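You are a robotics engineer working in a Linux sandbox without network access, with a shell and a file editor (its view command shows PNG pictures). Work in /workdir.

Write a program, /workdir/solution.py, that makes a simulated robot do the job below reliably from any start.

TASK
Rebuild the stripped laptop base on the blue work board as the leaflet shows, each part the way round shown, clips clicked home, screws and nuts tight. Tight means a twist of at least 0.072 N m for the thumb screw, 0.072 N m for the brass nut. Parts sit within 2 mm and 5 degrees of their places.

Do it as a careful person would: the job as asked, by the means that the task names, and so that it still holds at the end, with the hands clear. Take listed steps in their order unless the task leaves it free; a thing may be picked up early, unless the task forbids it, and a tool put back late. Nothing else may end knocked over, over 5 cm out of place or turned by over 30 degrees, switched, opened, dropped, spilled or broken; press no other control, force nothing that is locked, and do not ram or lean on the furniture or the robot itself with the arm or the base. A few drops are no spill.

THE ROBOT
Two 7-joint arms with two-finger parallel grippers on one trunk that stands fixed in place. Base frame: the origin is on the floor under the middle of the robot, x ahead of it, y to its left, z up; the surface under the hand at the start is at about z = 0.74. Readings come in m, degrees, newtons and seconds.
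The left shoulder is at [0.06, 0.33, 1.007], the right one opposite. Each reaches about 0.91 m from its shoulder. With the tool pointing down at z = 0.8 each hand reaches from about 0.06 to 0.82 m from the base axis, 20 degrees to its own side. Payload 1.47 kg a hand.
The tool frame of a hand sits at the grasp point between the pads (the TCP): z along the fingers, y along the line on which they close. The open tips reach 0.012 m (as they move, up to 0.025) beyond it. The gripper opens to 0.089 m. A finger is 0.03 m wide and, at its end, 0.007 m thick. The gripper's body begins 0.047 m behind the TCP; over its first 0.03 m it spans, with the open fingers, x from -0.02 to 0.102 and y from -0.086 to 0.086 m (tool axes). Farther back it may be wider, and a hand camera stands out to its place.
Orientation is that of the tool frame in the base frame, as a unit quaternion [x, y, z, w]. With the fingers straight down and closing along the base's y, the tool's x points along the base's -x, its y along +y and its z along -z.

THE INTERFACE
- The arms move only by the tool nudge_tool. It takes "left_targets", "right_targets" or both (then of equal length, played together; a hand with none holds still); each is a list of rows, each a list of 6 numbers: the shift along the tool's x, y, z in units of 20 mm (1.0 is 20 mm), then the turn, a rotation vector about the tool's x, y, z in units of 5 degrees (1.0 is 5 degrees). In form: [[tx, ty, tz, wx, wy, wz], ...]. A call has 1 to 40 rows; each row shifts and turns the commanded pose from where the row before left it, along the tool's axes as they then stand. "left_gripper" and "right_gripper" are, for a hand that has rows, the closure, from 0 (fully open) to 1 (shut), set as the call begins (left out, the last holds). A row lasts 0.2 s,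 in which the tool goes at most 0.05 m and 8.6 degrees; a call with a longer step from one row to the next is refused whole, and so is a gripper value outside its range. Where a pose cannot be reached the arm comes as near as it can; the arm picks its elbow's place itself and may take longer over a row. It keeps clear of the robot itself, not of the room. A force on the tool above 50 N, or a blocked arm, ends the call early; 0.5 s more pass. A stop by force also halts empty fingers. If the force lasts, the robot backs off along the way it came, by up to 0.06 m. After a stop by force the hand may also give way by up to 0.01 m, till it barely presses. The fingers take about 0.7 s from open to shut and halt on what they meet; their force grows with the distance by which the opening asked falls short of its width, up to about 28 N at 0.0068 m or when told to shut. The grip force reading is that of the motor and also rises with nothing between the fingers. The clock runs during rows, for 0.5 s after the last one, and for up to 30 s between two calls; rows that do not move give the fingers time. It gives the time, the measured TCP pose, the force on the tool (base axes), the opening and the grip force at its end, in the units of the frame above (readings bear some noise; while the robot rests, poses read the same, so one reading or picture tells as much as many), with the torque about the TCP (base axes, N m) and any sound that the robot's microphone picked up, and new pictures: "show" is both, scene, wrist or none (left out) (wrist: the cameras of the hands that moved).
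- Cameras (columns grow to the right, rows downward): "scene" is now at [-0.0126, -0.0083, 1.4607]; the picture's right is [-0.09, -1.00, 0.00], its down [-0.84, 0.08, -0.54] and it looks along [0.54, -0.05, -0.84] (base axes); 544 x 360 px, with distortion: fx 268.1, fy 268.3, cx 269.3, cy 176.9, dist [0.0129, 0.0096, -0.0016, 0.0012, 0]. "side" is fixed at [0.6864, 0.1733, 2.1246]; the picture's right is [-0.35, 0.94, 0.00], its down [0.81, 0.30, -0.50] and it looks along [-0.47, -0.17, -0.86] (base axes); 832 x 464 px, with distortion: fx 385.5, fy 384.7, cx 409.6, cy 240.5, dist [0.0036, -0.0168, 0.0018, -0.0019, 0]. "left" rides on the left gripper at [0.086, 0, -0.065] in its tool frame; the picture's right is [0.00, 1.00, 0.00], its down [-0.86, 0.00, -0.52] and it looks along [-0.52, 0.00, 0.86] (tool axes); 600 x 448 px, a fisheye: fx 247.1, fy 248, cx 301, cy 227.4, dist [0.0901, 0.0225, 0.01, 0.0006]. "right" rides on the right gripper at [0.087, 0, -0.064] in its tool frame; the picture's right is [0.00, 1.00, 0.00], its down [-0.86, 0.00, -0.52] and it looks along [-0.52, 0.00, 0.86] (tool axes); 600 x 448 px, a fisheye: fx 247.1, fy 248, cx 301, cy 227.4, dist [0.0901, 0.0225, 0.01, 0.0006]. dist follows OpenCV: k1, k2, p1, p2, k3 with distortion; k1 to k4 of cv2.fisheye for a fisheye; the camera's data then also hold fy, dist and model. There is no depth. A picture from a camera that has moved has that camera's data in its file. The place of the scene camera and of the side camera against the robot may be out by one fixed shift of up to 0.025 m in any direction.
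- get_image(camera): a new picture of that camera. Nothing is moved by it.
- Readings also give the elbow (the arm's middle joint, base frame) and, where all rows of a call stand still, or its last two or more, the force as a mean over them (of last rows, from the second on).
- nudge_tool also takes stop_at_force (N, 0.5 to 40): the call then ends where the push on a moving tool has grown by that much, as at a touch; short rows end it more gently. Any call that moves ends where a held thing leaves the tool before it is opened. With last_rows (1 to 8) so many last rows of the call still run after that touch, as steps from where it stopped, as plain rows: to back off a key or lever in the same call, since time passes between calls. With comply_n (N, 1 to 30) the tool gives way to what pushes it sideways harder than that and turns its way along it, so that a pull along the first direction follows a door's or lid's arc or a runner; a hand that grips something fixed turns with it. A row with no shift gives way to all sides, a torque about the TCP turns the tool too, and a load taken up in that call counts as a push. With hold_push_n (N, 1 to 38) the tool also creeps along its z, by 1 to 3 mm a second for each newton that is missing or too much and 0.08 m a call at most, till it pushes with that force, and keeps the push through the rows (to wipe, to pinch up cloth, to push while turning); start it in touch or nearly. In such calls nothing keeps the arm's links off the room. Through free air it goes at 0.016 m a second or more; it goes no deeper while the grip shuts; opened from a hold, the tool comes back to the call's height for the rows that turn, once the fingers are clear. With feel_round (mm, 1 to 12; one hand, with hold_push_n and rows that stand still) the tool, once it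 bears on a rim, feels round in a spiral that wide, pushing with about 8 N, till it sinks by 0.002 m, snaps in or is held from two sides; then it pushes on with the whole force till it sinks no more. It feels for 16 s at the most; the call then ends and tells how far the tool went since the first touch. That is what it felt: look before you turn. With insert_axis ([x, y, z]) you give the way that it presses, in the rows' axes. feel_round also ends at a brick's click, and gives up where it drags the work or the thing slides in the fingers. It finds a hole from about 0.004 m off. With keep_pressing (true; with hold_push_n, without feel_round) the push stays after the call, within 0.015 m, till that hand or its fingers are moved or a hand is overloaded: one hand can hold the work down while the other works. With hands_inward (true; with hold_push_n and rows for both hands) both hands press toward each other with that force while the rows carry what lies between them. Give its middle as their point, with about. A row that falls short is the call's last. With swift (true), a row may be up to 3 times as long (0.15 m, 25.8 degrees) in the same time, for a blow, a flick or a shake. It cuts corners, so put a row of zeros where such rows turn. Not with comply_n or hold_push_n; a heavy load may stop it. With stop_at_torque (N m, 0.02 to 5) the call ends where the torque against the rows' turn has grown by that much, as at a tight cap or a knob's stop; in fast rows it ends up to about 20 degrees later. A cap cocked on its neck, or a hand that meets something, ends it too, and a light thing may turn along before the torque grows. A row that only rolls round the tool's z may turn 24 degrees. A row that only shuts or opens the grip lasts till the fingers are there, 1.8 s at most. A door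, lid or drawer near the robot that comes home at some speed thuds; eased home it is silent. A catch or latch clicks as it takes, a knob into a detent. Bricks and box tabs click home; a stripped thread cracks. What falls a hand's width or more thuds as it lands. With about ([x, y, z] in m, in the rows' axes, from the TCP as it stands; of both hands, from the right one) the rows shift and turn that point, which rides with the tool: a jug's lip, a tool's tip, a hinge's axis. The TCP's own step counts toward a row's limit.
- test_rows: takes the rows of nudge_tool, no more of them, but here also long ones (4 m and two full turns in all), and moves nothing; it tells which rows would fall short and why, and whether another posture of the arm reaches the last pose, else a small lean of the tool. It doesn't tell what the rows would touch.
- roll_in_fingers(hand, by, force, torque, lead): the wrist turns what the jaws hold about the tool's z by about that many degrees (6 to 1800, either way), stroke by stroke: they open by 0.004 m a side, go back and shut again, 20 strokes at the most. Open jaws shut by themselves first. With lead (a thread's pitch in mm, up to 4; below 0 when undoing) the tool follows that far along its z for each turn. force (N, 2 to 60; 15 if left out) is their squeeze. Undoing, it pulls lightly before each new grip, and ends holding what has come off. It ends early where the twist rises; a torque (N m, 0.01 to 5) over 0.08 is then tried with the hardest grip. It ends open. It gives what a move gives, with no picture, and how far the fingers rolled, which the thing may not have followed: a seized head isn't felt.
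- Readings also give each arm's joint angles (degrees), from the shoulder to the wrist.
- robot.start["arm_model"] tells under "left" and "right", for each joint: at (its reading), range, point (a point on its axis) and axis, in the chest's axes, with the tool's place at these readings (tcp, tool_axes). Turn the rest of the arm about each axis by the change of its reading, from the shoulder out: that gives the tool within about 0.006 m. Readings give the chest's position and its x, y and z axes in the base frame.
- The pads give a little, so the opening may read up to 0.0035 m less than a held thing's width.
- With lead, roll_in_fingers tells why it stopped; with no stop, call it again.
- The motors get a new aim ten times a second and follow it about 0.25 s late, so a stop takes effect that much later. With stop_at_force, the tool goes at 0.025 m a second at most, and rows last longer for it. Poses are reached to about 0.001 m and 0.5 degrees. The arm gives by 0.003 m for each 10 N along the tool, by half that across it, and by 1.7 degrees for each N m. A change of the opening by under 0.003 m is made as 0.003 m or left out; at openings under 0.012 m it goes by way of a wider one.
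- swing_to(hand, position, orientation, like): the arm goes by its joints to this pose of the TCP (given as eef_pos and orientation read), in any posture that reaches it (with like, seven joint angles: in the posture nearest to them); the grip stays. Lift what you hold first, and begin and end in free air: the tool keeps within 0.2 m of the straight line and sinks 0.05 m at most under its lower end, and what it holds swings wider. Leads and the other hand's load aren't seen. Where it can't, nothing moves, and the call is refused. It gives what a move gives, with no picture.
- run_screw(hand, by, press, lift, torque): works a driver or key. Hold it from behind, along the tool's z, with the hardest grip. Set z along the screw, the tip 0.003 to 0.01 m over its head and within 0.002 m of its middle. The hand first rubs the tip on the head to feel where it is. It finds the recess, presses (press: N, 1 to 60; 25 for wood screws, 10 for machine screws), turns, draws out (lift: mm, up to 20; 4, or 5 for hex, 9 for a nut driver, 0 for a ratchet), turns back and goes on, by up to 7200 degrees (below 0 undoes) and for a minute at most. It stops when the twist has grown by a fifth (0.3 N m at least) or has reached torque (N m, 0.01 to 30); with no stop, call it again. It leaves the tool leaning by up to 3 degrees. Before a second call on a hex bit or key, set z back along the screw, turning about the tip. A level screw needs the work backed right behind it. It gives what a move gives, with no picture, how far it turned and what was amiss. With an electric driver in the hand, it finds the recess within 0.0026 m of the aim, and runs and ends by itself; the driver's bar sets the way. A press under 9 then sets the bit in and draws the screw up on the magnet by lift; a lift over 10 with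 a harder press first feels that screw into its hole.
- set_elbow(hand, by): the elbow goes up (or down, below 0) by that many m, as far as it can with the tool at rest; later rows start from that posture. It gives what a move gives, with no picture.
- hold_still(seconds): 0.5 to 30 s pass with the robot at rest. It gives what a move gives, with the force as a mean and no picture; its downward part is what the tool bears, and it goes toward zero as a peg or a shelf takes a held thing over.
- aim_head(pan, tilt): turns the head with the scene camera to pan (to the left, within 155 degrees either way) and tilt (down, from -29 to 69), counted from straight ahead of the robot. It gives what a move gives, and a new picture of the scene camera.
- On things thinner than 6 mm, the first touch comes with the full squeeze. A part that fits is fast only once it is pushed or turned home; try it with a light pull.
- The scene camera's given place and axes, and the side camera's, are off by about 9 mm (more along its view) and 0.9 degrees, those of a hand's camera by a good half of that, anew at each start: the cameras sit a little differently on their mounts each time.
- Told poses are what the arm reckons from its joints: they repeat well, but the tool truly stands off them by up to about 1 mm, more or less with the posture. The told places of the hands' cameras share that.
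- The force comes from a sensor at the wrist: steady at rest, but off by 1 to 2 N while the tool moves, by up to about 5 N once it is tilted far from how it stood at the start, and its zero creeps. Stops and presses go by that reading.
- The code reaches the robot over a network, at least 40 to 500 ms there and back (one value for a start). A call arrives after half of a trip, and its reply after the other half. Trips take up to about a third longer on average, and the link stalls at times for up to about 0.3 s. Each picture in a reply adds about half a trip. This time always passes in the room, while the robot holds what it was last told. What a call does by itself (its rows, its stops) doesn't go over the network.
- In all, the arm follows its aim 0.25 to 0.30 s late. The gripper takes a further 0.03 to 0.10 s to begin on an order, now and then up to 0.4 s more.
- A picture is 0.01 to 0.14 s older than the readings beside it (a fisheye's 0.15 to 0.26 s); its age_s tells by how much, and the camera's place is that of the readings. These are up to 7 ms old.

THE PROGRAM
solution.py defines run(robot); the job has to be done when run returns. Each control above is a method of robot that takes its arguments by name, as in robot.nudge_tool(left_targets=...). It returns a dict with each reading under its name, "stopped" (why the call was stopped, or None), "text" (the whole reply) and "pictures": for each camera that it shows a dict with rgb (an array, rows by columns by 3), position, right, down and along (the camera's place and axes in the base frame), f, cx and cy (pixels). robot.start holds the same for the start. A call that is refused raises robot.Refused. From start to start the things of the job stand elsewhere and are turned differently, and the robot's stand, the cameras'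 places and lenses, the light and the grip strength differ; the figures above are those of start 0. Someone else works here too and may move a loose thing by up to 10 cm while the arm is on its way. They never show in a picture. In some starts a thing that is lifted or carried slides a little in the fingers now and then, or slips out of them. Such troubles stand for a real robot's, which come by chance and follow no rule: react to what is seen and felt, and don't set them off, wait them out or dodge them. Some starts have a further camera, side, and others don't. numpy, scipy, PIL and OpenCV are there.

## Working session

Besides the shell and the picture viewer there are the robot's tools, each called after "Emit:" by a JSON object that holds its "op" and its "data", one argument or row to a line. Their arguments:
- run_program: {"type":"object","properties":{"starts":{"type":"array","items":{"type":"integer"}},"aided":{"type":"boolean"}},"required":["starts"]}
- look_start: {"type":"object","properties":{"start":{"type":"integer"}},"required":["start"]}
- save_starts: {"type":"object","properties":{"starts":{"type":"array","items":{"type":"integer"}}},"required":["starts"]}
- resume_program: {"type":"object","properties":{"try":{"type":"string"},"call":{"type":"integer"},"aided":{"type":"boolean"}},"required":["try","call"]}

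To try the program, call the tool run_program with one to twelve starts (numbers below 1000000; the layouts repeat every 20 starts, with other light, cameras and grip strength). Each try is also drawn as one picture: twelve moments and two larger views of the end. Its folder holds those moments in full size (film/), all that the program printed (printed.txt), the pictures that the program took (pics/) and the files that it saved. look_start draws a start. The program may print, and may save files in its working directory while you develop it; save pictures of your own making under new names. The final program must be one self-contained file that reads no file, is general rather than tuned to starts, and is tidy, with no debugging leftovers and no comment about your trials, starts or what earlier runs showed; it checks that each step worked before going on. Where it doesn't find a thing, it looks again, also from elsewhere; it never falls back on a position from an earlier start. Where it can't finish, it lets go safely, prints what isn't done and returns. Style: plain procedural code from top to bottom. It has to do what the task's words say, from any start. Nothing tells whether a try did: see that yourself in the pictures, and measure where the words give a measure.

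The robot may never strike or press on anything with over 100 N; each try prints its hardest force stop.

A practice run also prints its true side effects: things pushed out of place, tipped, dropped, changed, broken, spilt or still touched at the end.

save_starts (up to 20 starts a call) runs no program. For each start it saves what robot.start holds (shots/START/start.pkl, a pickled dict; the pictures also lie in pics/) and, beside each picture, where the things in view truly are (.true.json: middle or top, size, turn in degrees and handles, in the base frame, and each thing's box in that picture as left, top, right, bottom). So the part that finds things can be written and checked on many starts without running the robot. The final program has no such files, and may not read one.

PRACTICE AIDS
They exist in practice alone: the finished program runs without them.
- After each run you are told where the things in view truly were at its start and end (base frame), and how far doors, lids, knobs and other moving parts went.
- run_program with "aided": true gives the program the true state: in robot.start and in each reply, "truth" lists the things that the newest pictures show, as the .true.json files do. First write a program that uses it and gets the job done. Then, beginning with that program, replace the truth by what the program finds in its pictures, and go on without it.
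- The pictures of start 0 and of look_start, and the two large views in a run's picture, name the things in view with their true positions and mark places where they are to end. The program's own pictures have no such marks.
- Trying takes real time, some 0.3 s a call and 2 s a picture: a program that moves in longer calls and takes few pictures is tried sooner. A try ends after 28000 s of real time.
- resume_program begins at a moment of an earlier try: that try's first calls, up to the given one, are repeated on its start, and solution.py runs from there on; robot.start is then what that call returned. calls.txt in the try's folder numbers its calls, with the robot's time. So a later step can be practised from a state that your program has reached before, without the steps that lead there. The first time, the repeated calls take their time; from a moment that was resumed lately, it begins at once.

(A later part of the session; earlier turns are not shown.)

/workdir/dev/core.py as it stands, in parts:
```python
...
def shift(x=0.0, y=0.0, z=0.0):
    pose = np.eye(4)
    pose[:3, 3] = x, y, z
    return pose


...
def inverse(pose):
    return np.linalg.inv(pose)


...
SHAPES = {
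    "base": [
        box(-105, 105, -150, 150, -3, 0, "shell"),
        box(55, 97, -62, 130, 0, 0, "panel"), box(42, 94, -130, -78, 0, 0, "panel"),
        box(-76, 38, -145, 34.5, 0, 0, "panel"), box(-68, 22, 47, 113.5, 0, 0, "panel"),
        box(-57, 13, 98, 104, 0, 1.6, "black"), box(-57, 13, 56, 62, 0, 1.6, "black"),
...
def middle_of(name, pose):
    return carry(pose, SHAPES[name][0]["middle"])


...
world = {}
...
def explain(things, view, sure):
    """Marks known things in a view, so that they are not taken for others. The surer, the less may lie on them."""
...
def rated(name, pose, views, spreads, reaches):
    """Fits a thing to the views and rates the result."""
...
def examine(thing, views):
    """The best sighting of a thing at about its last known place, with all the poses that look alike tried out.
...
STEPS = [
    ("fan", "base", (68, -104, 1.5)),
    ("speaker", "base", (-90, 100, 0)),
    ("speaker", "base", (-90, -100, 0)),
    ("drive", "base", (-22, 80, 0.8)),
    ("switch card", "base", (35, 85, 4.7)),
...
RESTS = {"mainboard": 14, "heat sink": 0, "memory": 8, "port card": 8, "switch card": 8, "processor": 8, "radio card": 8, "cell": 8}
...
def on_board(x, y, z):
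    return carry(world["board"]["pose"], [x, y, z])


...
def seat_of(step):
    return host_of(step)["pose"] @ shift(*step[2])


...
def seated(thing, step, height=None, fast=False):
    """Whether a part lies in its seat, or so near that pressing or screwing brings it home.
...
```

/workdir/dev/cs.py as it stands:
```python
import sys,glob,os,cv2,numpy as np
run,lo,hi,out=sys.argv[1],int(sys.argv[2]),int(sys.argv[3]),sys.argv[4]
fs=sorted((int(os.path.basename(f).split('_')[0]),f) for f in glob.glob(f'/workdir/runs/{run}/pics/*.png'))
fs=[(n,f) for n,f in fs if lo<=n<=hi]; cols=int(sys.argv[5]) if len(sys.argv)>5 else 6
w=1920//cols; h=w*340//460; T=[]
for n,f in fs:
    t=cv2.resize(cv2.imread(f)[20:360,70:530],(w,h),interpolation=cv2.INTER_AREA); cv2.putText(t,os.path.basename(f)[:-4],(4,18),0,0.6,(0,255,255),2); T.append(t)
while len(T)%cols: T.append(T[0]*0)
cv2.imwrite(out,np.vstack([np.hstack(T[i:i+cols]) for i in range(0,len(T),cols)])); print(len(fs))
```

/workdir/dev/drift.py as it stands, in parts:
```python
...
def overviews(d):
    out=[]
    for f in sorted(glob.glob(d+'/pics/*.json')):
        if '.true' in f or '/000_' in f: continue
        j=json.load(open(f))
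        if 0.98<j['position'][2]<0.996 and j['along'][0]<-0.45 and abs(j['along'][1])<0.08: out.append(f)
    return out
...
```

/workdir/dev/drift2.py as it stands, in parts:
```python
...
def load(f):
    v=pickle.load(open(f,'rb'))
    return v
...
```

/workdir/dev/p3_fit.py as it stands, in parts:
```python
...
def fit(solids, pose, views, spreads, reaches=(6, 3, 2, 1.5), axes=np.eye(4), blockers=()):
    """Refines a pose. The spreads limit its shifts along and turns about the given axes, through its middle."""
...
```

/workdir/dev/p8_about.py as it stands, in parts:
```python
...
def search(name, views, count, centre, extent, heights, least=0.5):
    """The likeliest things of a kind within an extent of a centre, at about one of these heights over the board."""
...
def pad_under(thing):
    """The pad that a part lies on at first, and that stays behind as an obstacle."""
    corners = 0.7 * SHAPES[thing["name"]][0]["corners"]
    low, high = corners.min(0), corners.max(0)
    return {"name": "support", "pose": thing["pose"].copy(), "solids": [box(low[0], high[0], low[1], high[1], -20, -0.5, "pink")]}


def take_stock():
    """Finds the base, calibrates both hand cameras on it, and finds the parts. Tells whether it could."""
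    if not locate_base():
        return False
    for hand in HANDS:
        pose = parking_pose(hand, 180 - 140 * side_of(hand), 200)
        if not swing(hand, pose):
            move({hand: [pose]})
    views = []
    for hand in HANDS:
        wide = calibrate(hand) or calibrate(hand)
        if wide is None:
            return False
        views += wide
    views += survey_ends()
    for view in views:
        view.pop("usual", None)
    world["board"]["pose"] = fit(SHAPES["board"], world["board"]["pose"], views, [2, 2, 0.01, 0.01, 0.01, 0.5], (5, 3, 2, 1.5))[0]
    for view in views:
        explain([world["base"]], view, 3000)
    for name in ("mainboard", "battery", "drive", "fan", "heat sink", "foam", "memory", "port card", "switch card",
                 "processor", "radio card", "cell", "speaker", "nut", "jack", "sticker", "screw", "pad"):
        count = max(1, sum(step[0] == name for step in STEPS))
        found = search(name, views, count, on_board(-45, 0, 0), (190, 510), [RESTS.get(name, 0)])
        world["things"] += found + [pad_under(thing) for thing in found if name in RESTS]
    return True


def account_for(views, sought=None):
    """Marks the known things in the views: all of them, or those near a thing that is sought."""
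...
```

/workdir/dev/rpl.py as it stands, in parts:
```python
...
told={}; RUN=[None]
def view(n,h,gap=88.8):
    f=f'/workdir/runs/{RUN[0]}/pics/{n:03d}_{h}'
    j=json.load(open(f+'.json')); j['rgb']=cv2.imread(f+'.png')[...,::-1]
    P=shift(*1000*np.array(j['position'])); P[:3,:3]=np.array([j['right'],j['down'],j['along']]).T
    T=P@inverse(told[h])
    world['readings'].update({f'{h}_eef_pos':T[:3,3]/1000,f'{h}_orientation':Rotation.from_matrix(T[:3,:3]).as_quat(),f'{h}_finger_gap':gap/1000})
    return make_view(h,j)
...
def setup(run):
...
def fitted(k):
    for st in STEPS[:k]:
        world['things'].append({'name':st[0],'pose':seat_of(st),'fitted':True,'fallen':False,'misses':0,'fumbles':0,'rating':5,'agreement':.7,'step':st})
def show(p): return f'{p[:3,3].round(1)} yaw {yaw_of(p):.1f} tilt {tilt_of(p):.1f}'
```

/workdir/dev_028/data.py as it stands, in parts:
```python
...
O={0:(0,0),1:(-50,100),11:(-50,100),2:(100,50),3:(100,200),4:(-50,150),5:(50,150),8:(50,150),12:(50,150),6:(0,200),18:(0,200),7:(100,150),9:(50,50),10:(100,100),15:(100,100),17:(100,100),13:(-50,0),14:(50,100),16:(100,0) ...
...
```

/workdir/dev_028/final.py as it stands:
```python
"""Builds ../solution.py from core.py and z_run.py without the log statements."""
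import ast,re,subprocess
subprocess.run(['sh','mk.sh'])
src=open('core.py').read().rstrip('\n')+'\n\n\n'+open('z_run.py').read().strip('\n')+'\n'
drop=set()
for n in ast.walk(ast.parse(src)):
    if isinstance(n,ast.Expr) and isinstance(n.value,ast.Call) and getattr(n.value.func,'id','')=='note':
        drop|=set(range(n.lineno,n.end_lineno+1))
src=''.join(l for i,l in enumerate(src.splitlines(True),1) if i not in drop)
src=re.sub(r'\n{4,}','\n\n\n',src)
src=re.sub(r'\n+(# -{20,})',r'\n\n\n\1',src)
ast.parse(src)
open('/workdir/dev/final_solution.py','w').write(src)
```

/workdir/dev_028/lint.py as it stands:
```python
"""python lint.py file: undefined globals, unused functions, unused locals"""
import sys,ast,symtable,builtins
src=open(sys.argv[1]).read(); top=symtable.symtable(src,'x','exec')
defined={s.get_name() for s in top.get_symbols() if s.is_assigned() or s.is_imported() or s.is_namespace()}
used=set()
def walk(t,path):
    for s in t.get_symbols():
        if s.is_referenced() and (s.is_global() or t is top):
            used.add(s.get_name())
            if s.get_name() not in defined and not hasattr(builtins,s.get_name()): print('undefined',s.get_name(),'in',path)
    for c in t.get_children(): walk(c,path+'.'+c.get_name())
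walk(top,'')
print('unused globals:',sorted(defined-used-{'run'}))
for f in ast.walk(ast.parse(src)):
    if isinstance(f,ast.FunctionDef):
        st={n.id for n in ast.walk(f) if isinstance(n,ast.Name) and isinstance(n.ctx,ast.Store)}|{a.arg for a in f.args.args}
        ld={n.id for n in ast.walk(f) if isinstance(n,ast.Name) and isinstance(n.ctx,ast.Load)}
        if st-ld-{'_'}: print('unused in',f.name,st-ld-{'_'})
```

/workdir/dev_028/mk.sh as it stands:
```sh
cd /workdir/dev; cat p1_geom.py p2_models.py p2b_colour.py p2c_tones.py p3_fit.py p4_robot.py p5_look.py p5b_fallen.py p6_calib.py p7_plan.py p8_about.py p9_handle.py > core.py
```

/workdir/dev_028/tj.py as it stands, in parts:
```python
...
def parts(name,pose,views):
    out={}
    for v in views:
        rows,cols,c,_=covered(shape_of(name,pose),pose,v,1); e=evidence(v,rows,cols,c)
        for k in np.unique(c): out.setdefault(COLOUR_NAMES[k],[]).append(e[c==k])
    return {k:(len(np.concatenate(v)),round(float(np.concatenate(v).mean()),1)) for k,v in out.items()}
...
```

```bash
cd /workdir/dev && python - <<'EOF'
def rep(f,a,b):
    s=open(f).read(); assert s.count(a)==1,(f,a,s.count(a)); open(f,'w').write(s.replace(a,b))
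rep('p8_about.py','''    for name in ("mainboard", "battery", "drive", "fan", "heat sink", "foam", "memory", "port card", "switch card",
                 "processor", "radio card", "cell", "speaker", "nut", "jack", "sticker", "screw", "pad"):
        count = max(1, sum(step[0] == name for step in STEPS))
        found = search(name, views, count, on_board(-45, 0, 0), (190, 510), [RESTS.get(name, 0)])
        world["things"] += found + [pad_under(thing) for thing in found if name in RESTS]
    return True
''','''    for least in (2.5, 0.5):
        find_parts(views, least)
    return True
''')
rep('p8_about.py','''def take_stock():
    """Finds the base, calibrates both hand cameras on it, and finds the parts. Tells whether it could."""''','''def find_parts(views, least):
    """Notes those parts and other things on the board that are not known yet, and that the views show with at least this rating."""
    for name in ("mainboard", "battery", "drive", "fan", "heat sink", "foam", "memory", "port card", "switch card",
                 "processor", "radio card", "cell", "speaker", "nut", "jack", "sticker", "screw", "pad"):
        if count := max(1, sum(step[0] == name for step in STEPS)) - sum(thing["name"] == name for thing in world["things"]):
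            found = search(name, views, count, on_board(-45, 0, 0), (190, 510), [RESTS.get(name, 0)], least)
            world["things"] += found + [pad_under(thing) for thing in found if name in RESTS]


def take_stock():
    """Finds the base, calibrates both hand cameras on it, and finds the parts, the clear ones first. Tells whether it could."""''')
EOF
sh mk.sh; cat > rstock.py <<'EOF'
from rpl import *
views=setup(sys.argv[1])
for v in views: v.pop('usual',None)
world["board"]["pose"] = fit(SHAPES["board"], world["board"]["pose"], views, [2, 2, 0.01, 0.01, 0.01, 0.5], (5, 3, 2, 1.5))[0]
for v in views: explain([world["base"]], v, 3000)
for least in (2.5,0.5):
    k=len(world['things']); find_parts(views,least)
    print(least,[(t['name'],*middle_of(t['name'],t['pose'])[:2].round().astype(int).tolist(),round(t['rating'],1)) for t in world['things'][k:] if 'rating' in t],flush=True)
EOF
cat > r325c.py <<'EOF'
from rpl import *
setup('042_start325'); fitted(18); st=STEPS[18]
v=view(975,'left'); inside=shift(*v['pose'][:3,3]-[0,0,8])
print('inside',rated('battery',inside,[v],[3,3,3,7,7,7],(6,6,2.5,1.5))['rating'])
world['upset']=True
thing={'name':'battery','pose':shift(0,0,8)@seat_of(st),'fallen':True}; world['things'].append(thing)
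s=examine(thing,[account_for([view(n,'left')],thing)[0] for n in (973,975)]); print(show(inverse(seat_of(st))@s['pose']),s['rating'])
thing['pose']=seat_of(st)@shift(2.2,0.5,-0.6)
print(seated(thing,st),seated(thing,st,fast=True),seated(thing,st,1,True)); world['snapped']=True; print(seated(thing,st))
EOF
(python rstock.py 042_start324 > /tmp/s324.txt 2>&1 &) ; python r325c.py 2>&1 | tail; python ends.py /tmp/e1.png 042_start320 042_start321 042_start323 042_start330 042_start333 042_start334; python ends.py /tmp/e2.png 042_start335 042_start336 042_start337 042_start339; sleep 15; cat /tmp/s324.txt
```

```text
inside -3.0
[3.1 0.8 4.7] yaw -0.3 tilt 0.1 4.839757827727986
False True True
True
042_start320 746_l fan 0.1/0.8 spe 0.7/0.7 spe 0.3/0.6 dri 0.5/0.9 swi 0.5/0.8 por 0.8/0.7 jac 0.1/0.7 mai 0.8/0.4 scr 2.8/0.6 scr 1.1/0.7 hea 0.9/0.5 nut 0.2/0.6 nut 0.7/0.8 mem 0.5/0.8 mem 0.5/0.8 cel 0.0/0.7 rad 0.2/0.7
042_start321 916_l fan 0.2/0.5 spe 0.3/0.5 spe 0.3/0.5 dri 0.4/0.8 swi 0.4/0.8 por 0.3/0.7 jac 0.3/0.6 mai 0.6/0.3 scr 1.0/0.7 scr 0.8/0.7 hea 0.3/0.5 nut 0.3/0.5 nut 0.9/0.5 mem 0.2/0.6 mem 0.5/0.6 cel 0.3/0.7 rad 0.3/0.7
042_start323 827_l fan 0.8/0.6 spe 0.8/0.7 spe 0.4/0.6 dri 0.5/0.8 swi 0.2/0.8 por 0.4/0.7 jac 0.4/0.6 mai 0.1/0.5 scr 1.0/0.6 scr 0.8/0.7 hea 0.2/0.5 nut 0.1/0.6 nut 0.5/0.7 mem 0.2/0.8 mem 0.4/0.7 cel 0.1/0.7 rad 0.4/0.7
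042_start330 808_l fan 0.4/0.6 spe 0.2/0.5 spe 0.4/0.5 dri 0.4/0.7 swi 0.3/0.8 por 0.7/0.7 jac 0.6/0.7 mai 0.7/0.4 scr 2.5/0.4 scr 0.8/0.8 hea 0.8/0.5 nut 0.2/0.7 nut 0.7/0.8 mem 0.3/0.7 mem 0.3/0.7 cel 0.2/0.6 rad 0.4/0.5
042_start333 802_l fan 2.1/0.6 spe 0.3/0.6 spe 2.2/0.6 dri 0.8/0.9 swi 0.8/0.9 por 0.1/0.7 jac 0.2/0.7 mai 0.7/0.3 scr 0.8/0.7 scr 1.9/0.8 hea 2.3/0.5 nut 0.9/0.5 nut 2.2/0.8 mem 1.1/0.7 mem 0.6/0.7 cel 2.3/0.7 rad 1.5/0.7
042_start334 815_l fan 0.2/0.6 spe 0.7/0.6 spe 0.3/0.6 dri 0.4/0.8 swi 0.2/0.8 por 0.2/0.7 jac 0.3/0.7 mai 0.4/0.4 scr 1.0/0.7 scr 0.6/0.8 hea 1.1/0.5 nut 0.4/0.5 nut 0.7/0.7 mem 0.2/0.7 mem 0.5/0.7 cel 0.2/0.7 rad 0.1/0.7
042_start335 792_l fan 0.2/0.7 spe 0.5/0.6 spe 0.6/0.6 dri 0.8/0.8 swi 0.5/0.8 por 0.8/0.7 jac 0.3/0.7 mai 0.7/0.4 scr 1.1/0.6 scr 0.6/0.7 hea 0.8/0.5 nut 0.0/0.6 nut 1.1/0.7 mem 0.3/0.8 mem 0.4/0.7 cel 1.2/0.7 rad 0.5/0.7
042_start336 937_l fan 0.6/0.6 spe 0.7/0.7 spe 0.7/0.6 dri 0.5/0.8 swi 0.5/0.9 por 0.4/0.7 jac 0.3/0.7 mai 0.2/0.4 scr 1.2/0.6 scr 0.8/0.7 hea 1.0/0.5 nut 0.2/0.6 nut 0.7/0.7 mem 0.2/0.8 mem 0.5/0.7 cel 1.2/0.6 rad 0.5/0.8
042_start337 793_l fan 1.3/0.6 spe 1.6/0.5 spe 0.8/0.5 dri 1.3/0.6 swi 1.0/0.7 por 1.1/0.7 jac 0.9/0.6 mai 0.6/0.4 scr 1.6/0.7 scr 1.4/0.7 hea 0.3/0.4 nut 1.1/0.5 nut 0.7/0.8 mem 1.2/0.7 mem 1.1/0.7 cel 0.6/0.8 rad 0.1/0.3
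042_start339 812_l fan 5.1/0.3 spe 0.7/0.6 spe 3.6/0.5 dri 1.4/0.7 swi 2.1/0.7 por 2.1/0.7 jac 2.9/0.6 mai 0.8/0.3 scr 0.7/0.7 scr 4.0/0.7 hea 4.0/0.3 nut 2.9/0.7 nut 5.2/0.8 mem 2.4/0.6 mem 1.5/0.6 cel 4.8/0.7 rad 3.1/0.4
```

View /tmp/e1.png

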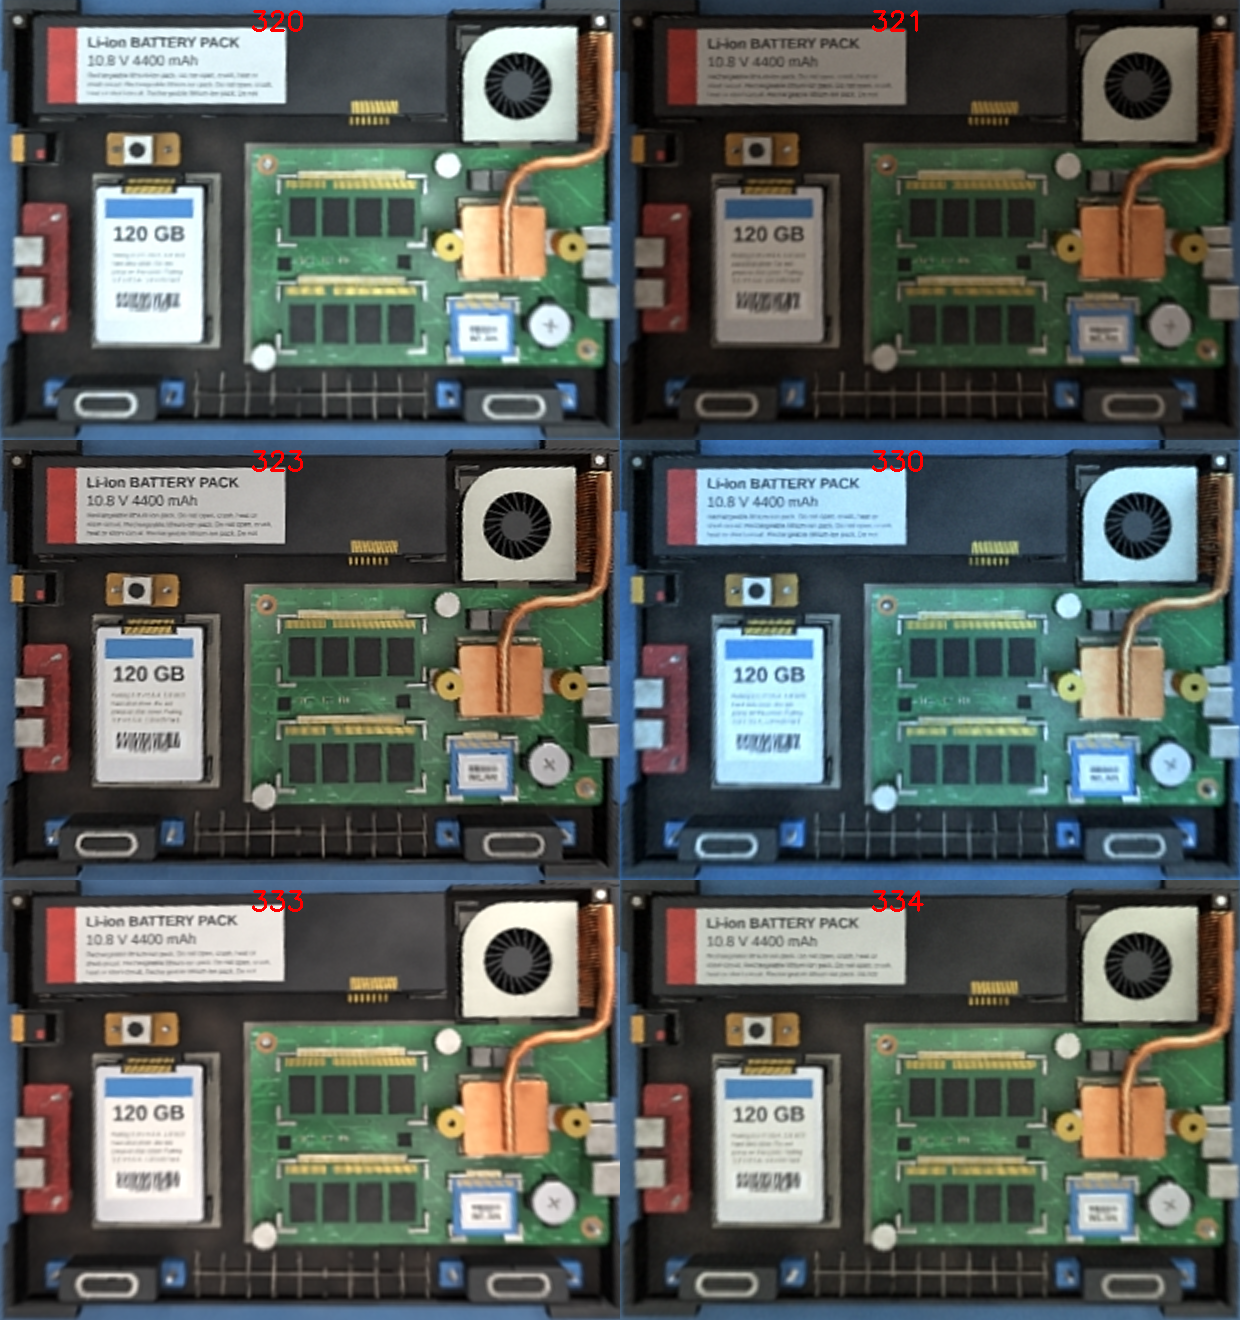

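View /tmp/e2.png

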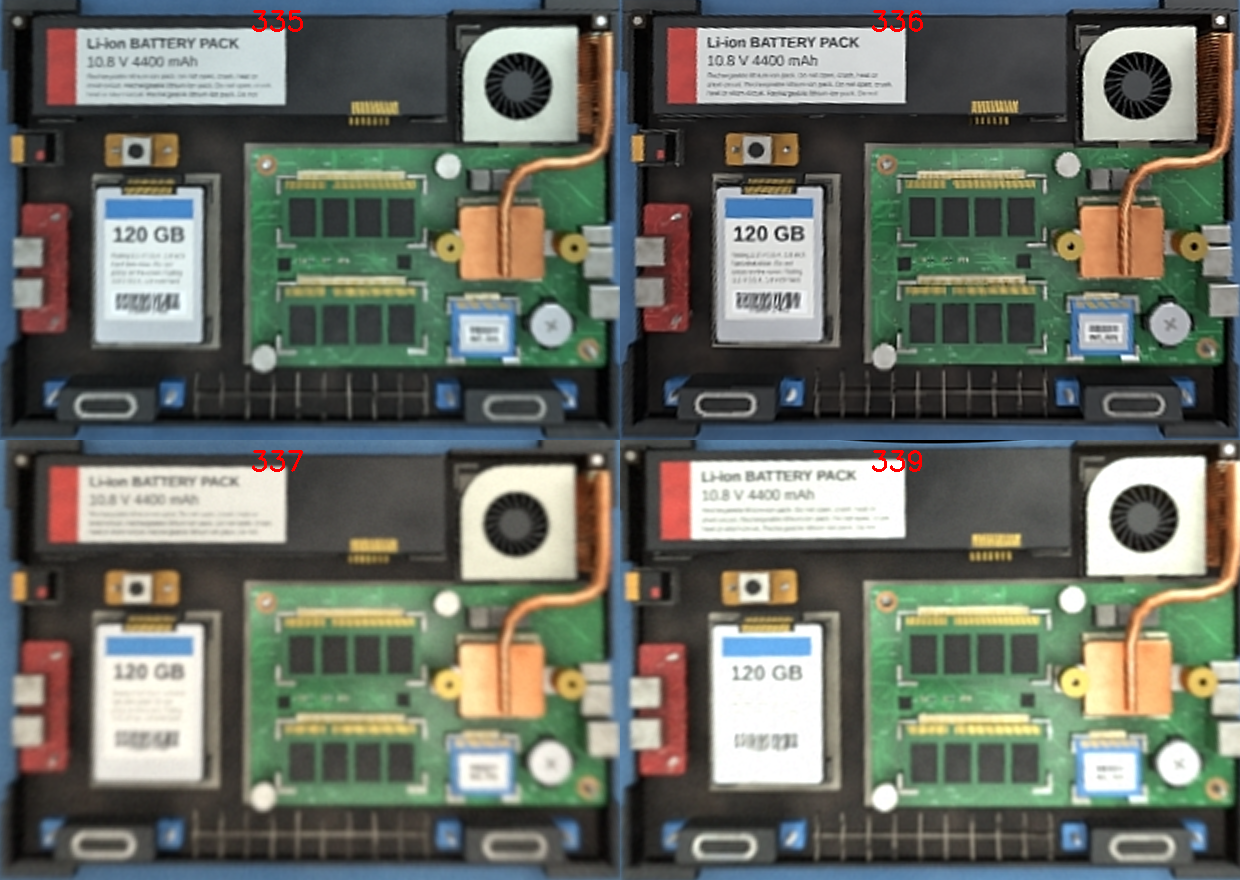

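```bash
cd /workdir/dev && while pgrep -f rstock.py >/dev/null; do sleep 2; done; cat /tmp/s324.txt; (python rstock.py 042_start325 > /tmp/s325.txt 2>&1 &); python - <<'EOF'
from rpl import *
w,t=pickle.load(open('/tmp/w324b.pkl','rb')); world.update(w); told.update(t); RUN[0]='042_start324'; fitted(6)
views=account_for([view(n,'left') for n in (493,495,497,499)])
print([(show(s['pose']),round(s['rating'],1)) for s in search('jack',views,2,on_board(-125,125,0),(125,140),(0,10))])
EOF
while pgrep -f rstock.py >/dev/null; do sleep 2; done; cat /tmp/s325.txt; python final.py; python lint.py final_solution.py; diff ../dev_042/final_solution.py final_solution.py | grep -c '^[<>]'; awk 'length>150' final_solution.py | wc -l
```

```text
2.5 [('mainboard', 508, -220, 4.3), ('battery', 542, 359, 4.0), ('drive', 460, 284, 5.5), ('fan', 303, -346, 5.5), ('heat sink', 291, -172, 4.9), ('foam', 301, 365, 5.4), ('memory', 284, 86, 5.2), ('memory', 284, 187, 4.7), ('port card', 374, 274, 5.0), ('switch card', 368, 414, 5.0), ('processor', 285, -2, 6.2), ('radio card', 285, -68, 4.6), ('cell', 291, 269, 6.2), ('speaker', 253, 326, np.float64(4.9)), ('speaker', 265, 412, np.float64(4.0)), ('nut', 250, -70, np.float64(5.9)), ('nut', 434, -359, np.float64(5.3)), ('sticker', 252, 450, 4.8), ('screw', 340, 361, np.float64(6.5)), ('screw', 407, 482, np.float64(6.5)), ('pad', 317, -155, 4.2)]
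0.5 [('jack', 223, 189, np.float64(3.9))]
[('[225.5 181.1 748.8] yaw 15.5 tilt 93.0', np.float64(3.7))]
2.5 [('mainboard', 607, -220, 4.6), ('battery', 641, 360, 3.7), ('drive', 560, 284, 5.6), ('fan', 481, -182, 5.2), ('heat sink', 388, -123, 4.0), ('foam', 402, 365, 5.2), ('memory', 386, 86, 4.4), ('memory', 385, 188, 4.4), ('port card', 475, 275, 4.8), ('switch card', 468, 415, 5.1), ('processor', 385, -3, 5.4), ('radio card', 384, -69, 3.7), ('cell', 392, 270, 6.1), ('speaker', 501, 513, np.float64(4.9)), ('speaker', 575, 469, np.float64(4.8)), ('nut', 389, -322, np.float64(5.7)), ('nut', 500, -366, np.float64(5.6)), ('jack', 324, 327, np.float64(4.8)), ('sticker', 353, 451, 5.1), ('screw', 393, 436, np.float64(6.7)), ('screw', 559, 408, np.float64(5.4)), ('pad', 417, -155, 4.7)]
0.5 []
unused globals: []
55
0
```

```bash
cd /workdir/dev && cat > durs.py <<'EOF'
from drift import *
for r in sys.argv[1:]:
    d='/workdir/runs/'+r
    P=sorted((int(os.path.basename(f).split('_')[0]),f) for f in glob.glob(d+'/pics/*.json') if '/000_' not in f and '.true' not in f)
    T=[float(l.split()[1]) for l in open(d+'/calls.txt') if 'get_image' in l]
    assert len(T)==len(P),(len(T),len(P))
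    ov=set(overviews(d)); O=[(n,t) for (n,f),t in zip(P,T) if f in ov]
    print(r[-3:],len(O),' '.join(f'{a[0]}:{b[1]-a[1]:.0f}' for a,b in zip(O,O[1:])))
EOF
ls -d ../runs/042_* | xargs -n1 basename | xargs python durs.py
```

```text
320 21 56:55 88:13 96:41 123:36 147:43 175:30 198:26 221:39 246:36 271:207 360:248 464:37 492:29 514:156 566:170 618:36 642:45 669:42 695:35 721:40
321 22 58:41 87:41 114:40 138:18 151:42 180:34 203:30 226:44 252:36 276:87 324:429 493:338 617:44 642:38 665:172 716:199 780:56 807:55 834:51 860:45 887:56
323 21 57:40 85:38 111:36 135:43 164:32 187:26 210:89 260:38 286:274 389:346 533:31 555:21 570:36 593:164 645:182 697:48 724:41 749:38 775:42 801:45
324 9 58:53 88:41 113:47 140:40 167:37 190:32 212:541 403:472
325 22 57:44 87:35 112:42 139:35 165:31 188:26 211:148 285:33 308:30 323:220 416:24 428:470 631:34 655:38 677:163 730:153 778:48 805:36 829:40 855:42 881:128
330 22 58:24 76:48 105:64 140:59 173:17 186:51 223:34 245:28 268:61 296:36 319:203 392:387 531:33 554:32 575:162 627:169 678:44 703:45 729:49 756:45 783:47
333 20 57:46 87:37 113:38 137:46 166:34 190:27 213:58 241:36 267:246 358:322 492:32 515:30 537:175 588:224 670:46 698:46 725:45 751:40 777:42
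334 20 59:69 93:41 118:47 144:41 171:37 194:32 217:86 260:38 284:274 371:420 518:41 542:47 564:184 616:222 684:50 710:55 737:53 763:48 790:49
335 20 59:57 91:141 161:43 185:64 213:40 236:35 258:50 284:47 310:238 393:362 516:39 539:39 561:176 612:180 661:53 687:58 713:56 740:50 767:52
336 22 58:46 88:36 113:33 132:65 168:38 194:34 217:30 239:72 282:38 305:255 402:33 417:616 663:34 685:34 707:161 758:180 809:47 834:41 858:45 886:40 911:48
337 20 57:39 86:62 122:39 146:35 173:33 195:28 218:40 244:37 270:201 346:356 483:31 506:37 527:199 595:179 659:53 688:44 713:44 739:44 765:54
339 20 57:51 89:37 115:38 139:40 167:32 190:28 213:43 239:34 262:276 371:369 518:36 541:30 563:172 614:202 681:54 708:44 733:38 759:37 784:62
```

```bash
cd /workdir/dev && python cs.py 042_start336 417 663 /tmp/a.png 8; python cs.py 042_start321 324 493 /tmp/b.png 8; awk '$1>=380 && $1<=620 {printf "%d:%.0f%s ", $1,$2-p,substr($4,1,1)} {p=$2}' ../runs/042_start336/calls.txt
```

```text
31
45
380:2n 381:2n 382:1n 383:1n 384:2n 385:3n 386:0g 387:2n 388:0g 389:4n 390:0g 391:2n 392:2n 393:1n 394:1n 395:2n 396:3n 397:0g 398:2n 399:0g 400:4n 401:0g 402:4n 403:0g 404:3n 405:2n 406:1n 407:0g 408:2n 409:5n 410:4n 411:5s 412:2n 413:0g 414:2n 415:0g 416:1n 417:2n 418:1n 419:0g 420:1n 421:3n 422:4n 423:1n 424:3s 425:1n 426:5n 427:0g 428:2n 429:0g 430:3n 431:17n 432:1n 433:4n 434:2n 435:1n 436:2n 437:8n 438:0g 439:2n 440:0g 441:3n 442:17n 443:1n 444:1n 445:4n 446:2n 447:1n 448:2n 449:2n 450:0g 451:2n 452:0g 453:7n 454:3n 455:0g 456:3n 457:0g 458:4n 459:0g 460:2n 461:2n 462:1n 463:0g 464:2n 465:5n 466:2n 467:4s 468:2n 469:0g 470:2n 471:0g 472:2n 473:2n 474:1n 475:0g 476:1n 477:2n 478:3n 479:2n 480:3s 481:1n 482:5n 483:0g 484:2n 485:0g 486:3n 487:5n 488:2n 489:1n 490:1n 491:2n 492:2n 493:3n 494:3n 495:4n 496:4n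 497:4n 498:4n 499:4n 500:1n 501:1n 502:6n 503:3n 504:2n 505:4n 506:4n 507:4n 508:4n 509:4n 510:4n 511:4n 512:4n 513:4n 514:4n 515:4n 516:4n 517:4n 518:4n 519:4n 520:4n 521:4n 522:4n 523:4n 524:4n 525:4n 526:4n 527:4n 528:1n 529:1n 530:2n 531:3n 532:2n 533:4n 534:4n 535:4n 536:3n 537:2n 538:2n 539:6n 540:3n 541:4n 542:3n 543:4n 544:3n 545:4n 546:3n 547:4n 548:3n 549:4n 550:3n 551:4n 552:3n 553:2n 554:1n 555:1n 556:2n 557:3n 558:2n 559:4n 560:3n 561:4n 562:2n 563:4n 564:3n 565:4n 566:3n 567:3n 568:2n 569:3n 570:2n 571:4n 572:3n 573:2n 574:2n 575:3n 576:2n 577:4n 578:3n 579:4n 580:3n 581:3n 582:2n 583:2n 584:2n 585:3n 586:3n 587:4n 588:2n 589:3n 590:3n 591:3n 592:3n 593:3n 594:3n 595:3n 596:3n 597:3n 598:3n 599:3n 600:3n 601:4n 602:3n 603:3n 604:1n 605:1n 606:3n 607:0g 608:3n 609:0g 610:5n 611:0g 612:2n 613:2n 614:1n 615:1n 616:0g 617:2n 618:3n 619:0g 620:2n 
```

View /tmp/a.png

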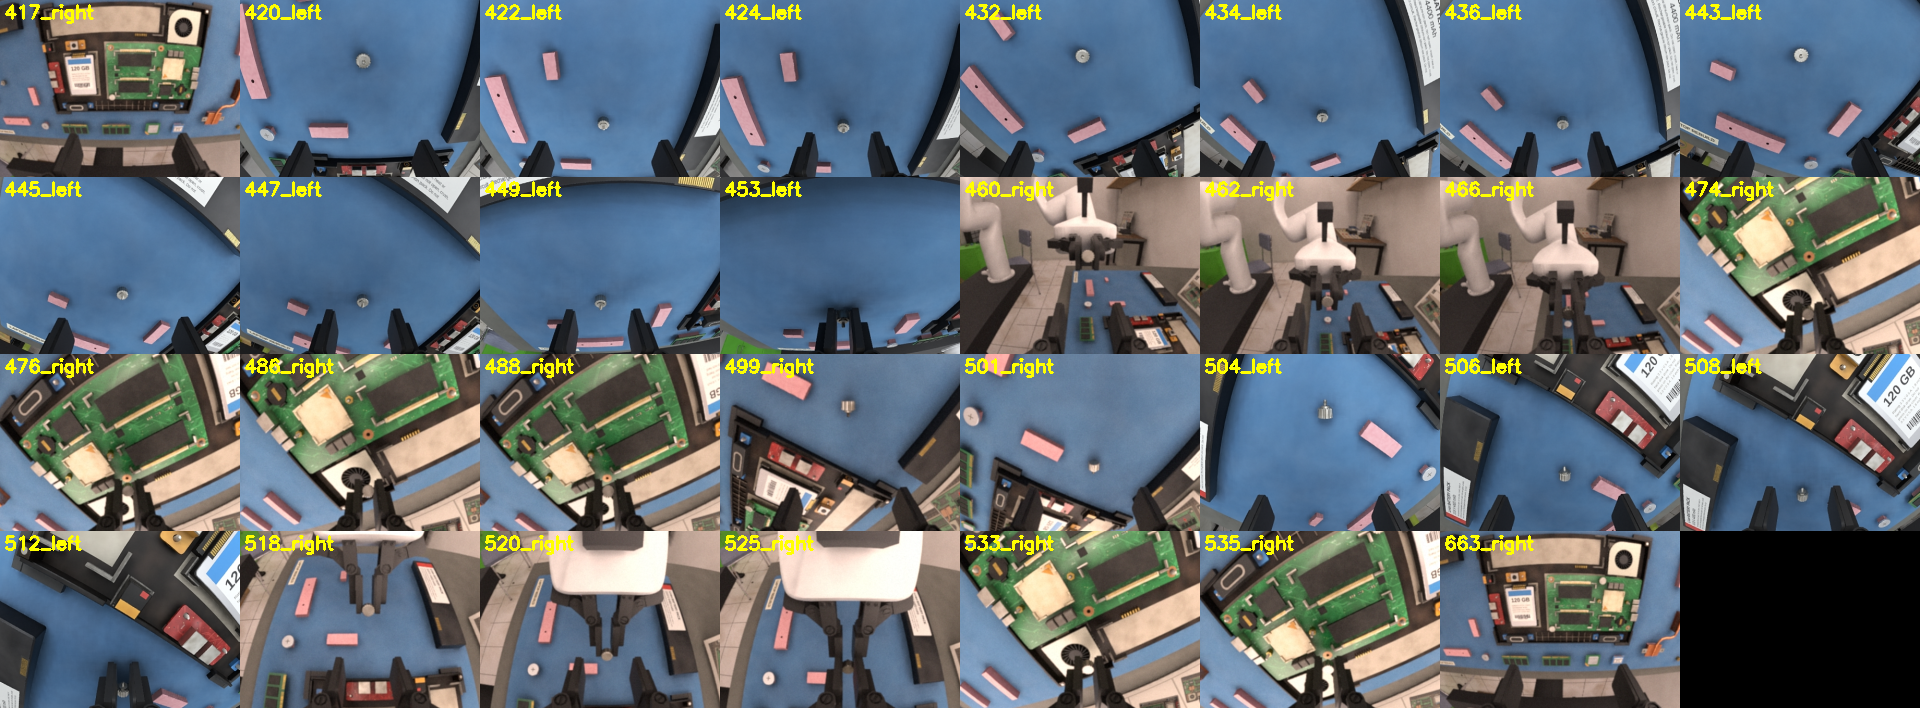

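View /tmp/b.png

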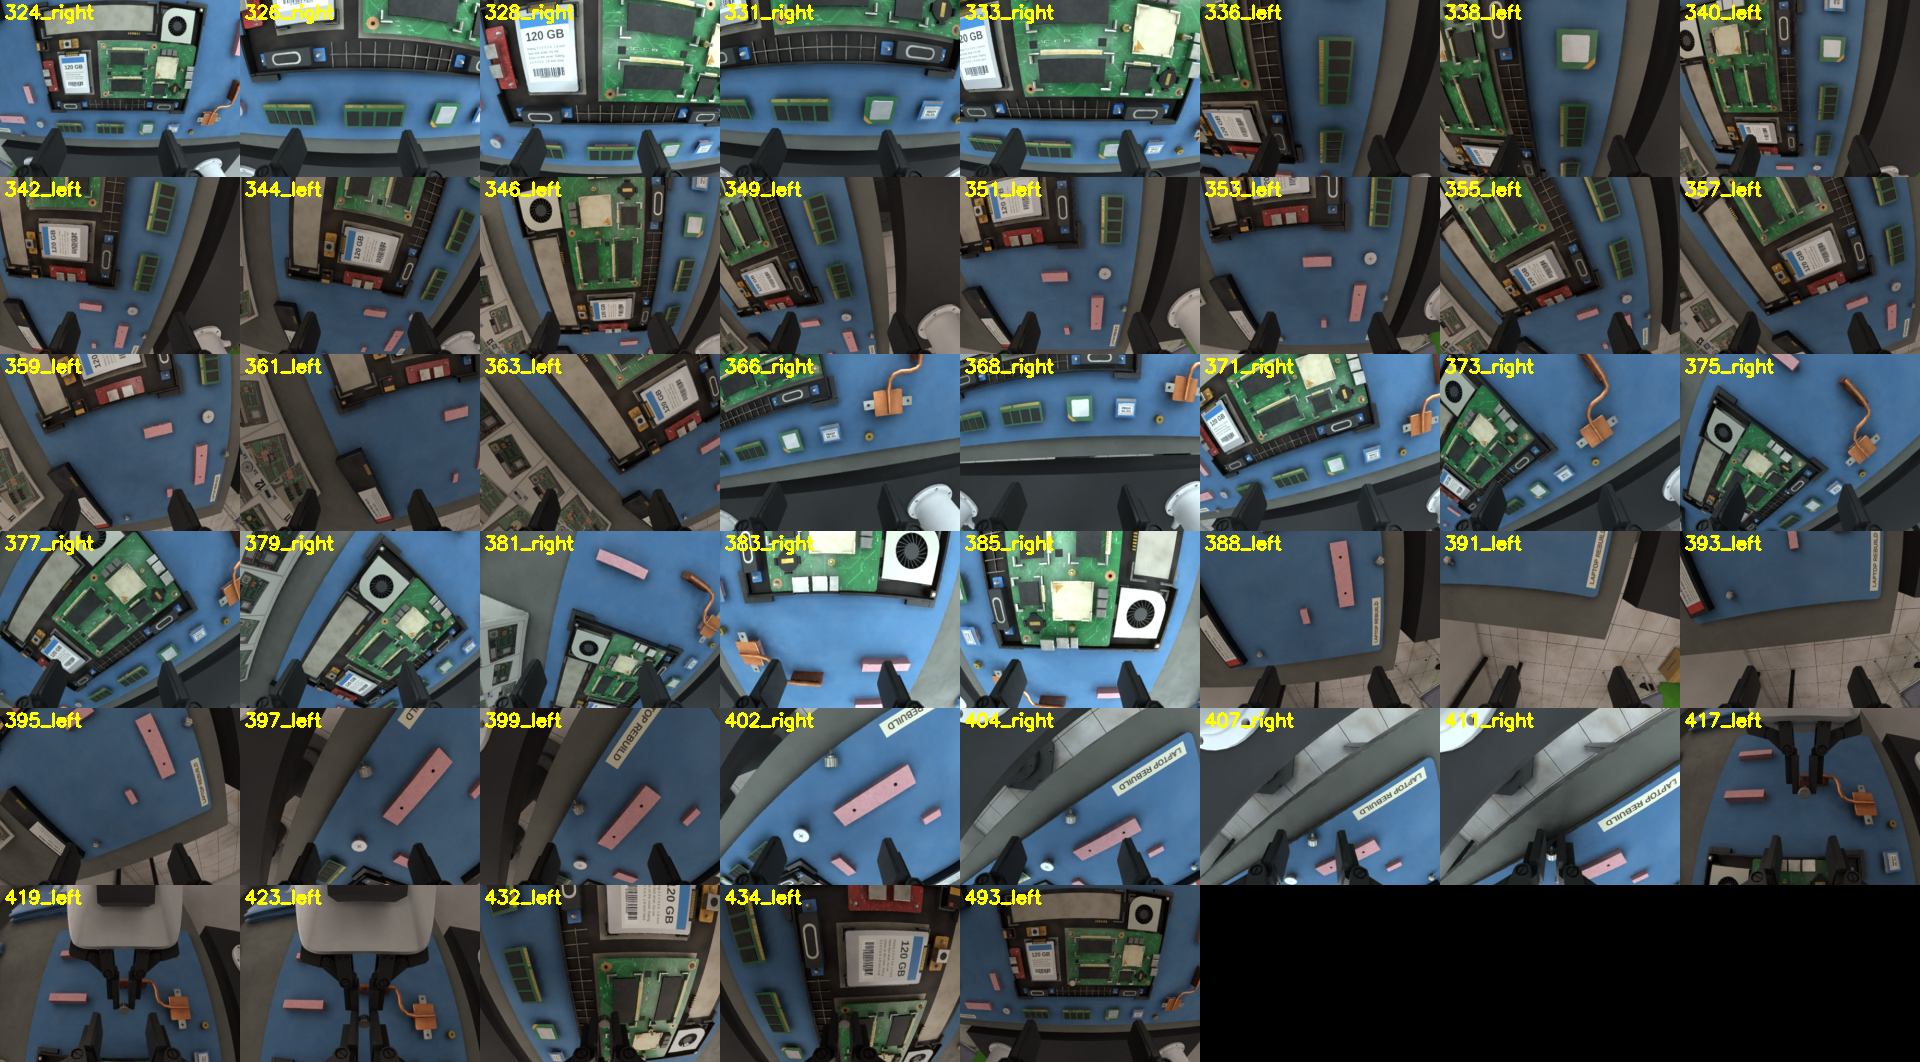

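Emit:
{"op": "save_starts", "data": {
  "starts": [321,334,335,337]
}}

```text
shots/321: start.pkl, pics/000_scene.true.json, pics/000_right.true.json, pics/000_left.true.json, pics/000_side.true.json
shots/334: start.pkl, pics/000_scene.true.json, pics/000_right.true.json, pics/000_left.true.json, pics/000_side.true.json
shots/335: start.pkl, pics/000_scene.true.json, pics/000_right.true.json, pics/000_left.true.json, pics/000_side.true.json
shots/337: start.pkl, pics/000_scene.true.json, pics/000_right.true.json, pics/000_left.true.json, pics/000_side.true.json
```

```bash
cd /workdir/dev && sed -i "s/round(t\['rating'\],1))/round(float(t['rating']),1))/" rstock.py && for p in "321 334" "335 337"; do for s in $p; do OMP_NUM_THREADS=1 python rstock.py 042_start$s > /tmp/s$s.txt 2>&1 & done; wait; done; for s in 321 334 335 337; do echo $s; cat /tmp/s$s.txt | tr -d "'" ; done
```

```text
321
2.5 [(mainboard, 509, -269, 4.6), (battery, 555, 341, 3.9), (drive, 462, 235, 4.9), (fan, 390, -335, 5.2), (heat sink, 319, -205, 4.6), (foam, 303, 315, 5.4), (memory, 286, 35, 4.5), (memory, 286, 137, 4.4), (port card, 377, 225, 5.0), (switch card, 370, 365, 5.5), (processor, 286, -52, 5.5), (radio card, 286, -118, 3.9), (cell, 293, 220, 6.0), (speaker, 388, 306, 5.3), (speaker, 270, 430, 4.8), (nut, 271, -175, 6.1), (nut, 322, -434, 6.0), (jack, 248, 180, 3.9), (sticker, 279, 525, 3.9), (screw, 479, 423, 6.3), (screw, 248, 300, 5.0)]
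0.5 [(pad, 304, 313, 1.7)]
334
2.5 [(mainboard, 607, -269, 4.4), (battery, 641, 311, 3.8), (drive, 560, 236, 5.3), (fan, 460, -435, 5.1), (heat sink, 450, -239, 4.9), (foam, 402, 316, 5.2), (memory, 385, 37, 5.2), (memory, 385, 139, 5.0), (port card, 475, 226, 5.5), (switch card, 468, 366, 5.6), (processor, 385, -51, 6.1), (radio card, 384, -117, 4.6), (cell, 392, 221, 6.0), (speaker, 526, 314, 5.3), (speaker, 391, 411, 5.1), (nut, 328, -366, 6.1), (nut, 415, -294, 6.1), (jack, 329, 320, 4.0), (sticker, 353, 403, 5.4), (screw, 345, 83, 5.7), (pad, 417, -204, 3.2)]
0.5 [(screw, 533, 454, 2.1)]
335
2.5 [(mainboard, 658, -269, 3.6), (battery, 692, 311, 3.8), (drive, 610, 249, 5.5), (fan, 519, -345, 3.1), (heat sink, 442, -222, 3.3), (foam, 452, 316, 5.1), (memory, 436, 138, 4.3), (memory, 435, 36, 4.3), (port card, 525, 225, 5.5), (switch card, 518, 366, 5.6), (processor, 435, -52, 5.5), (radio card, 434, -118, 3.9), (cell, 442, 220, 6.4), (speaker, 440, 388, 4.7), (nut, 413, -298, 5.6), (nut, 482, -419, 5.4), (jack, 641, 422, 4.3), (sticker, 403, 401, 4.4), (screw, 455, 439, 6.2), (screw, 617, 456, 3.5)]
0.5 [(speaker, 383, 289, 2.2), (pad, 454, 338, 1.8)]
337
2.5 [(mainboard, 658, -269, 4.7), (battery, 692, 310, 3.4), (drive, 610, 236, 5.4), (fan, 470, -342, 5.2), (heat sink, 546, -233, 4.9), (foam, 452, 316, 5.7), (memory, 435, 37, 5.3), (memory, 435, 139, 4.7), (port card, 525, 226, 4.5), (switch card, 518, 366, 5.0), (processor, 435, -51, 6.3), (radio card, 435, -117, 4.3), (cell, 442, 221, 5.5), (speaker, 557, 468, 3.8), (speaker, 384, 286, 3.7), (nut, 375, -224, 6.0), (nut, 499, -432, 5.4), (jack, 469, 255, 3.7), (sticker, 403, 402, 5.5), (screw, 440, 418, 4.9), (screw, 589, 408, 4.2), (pad, 469, -205, 4.8)]
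0.5 []
```

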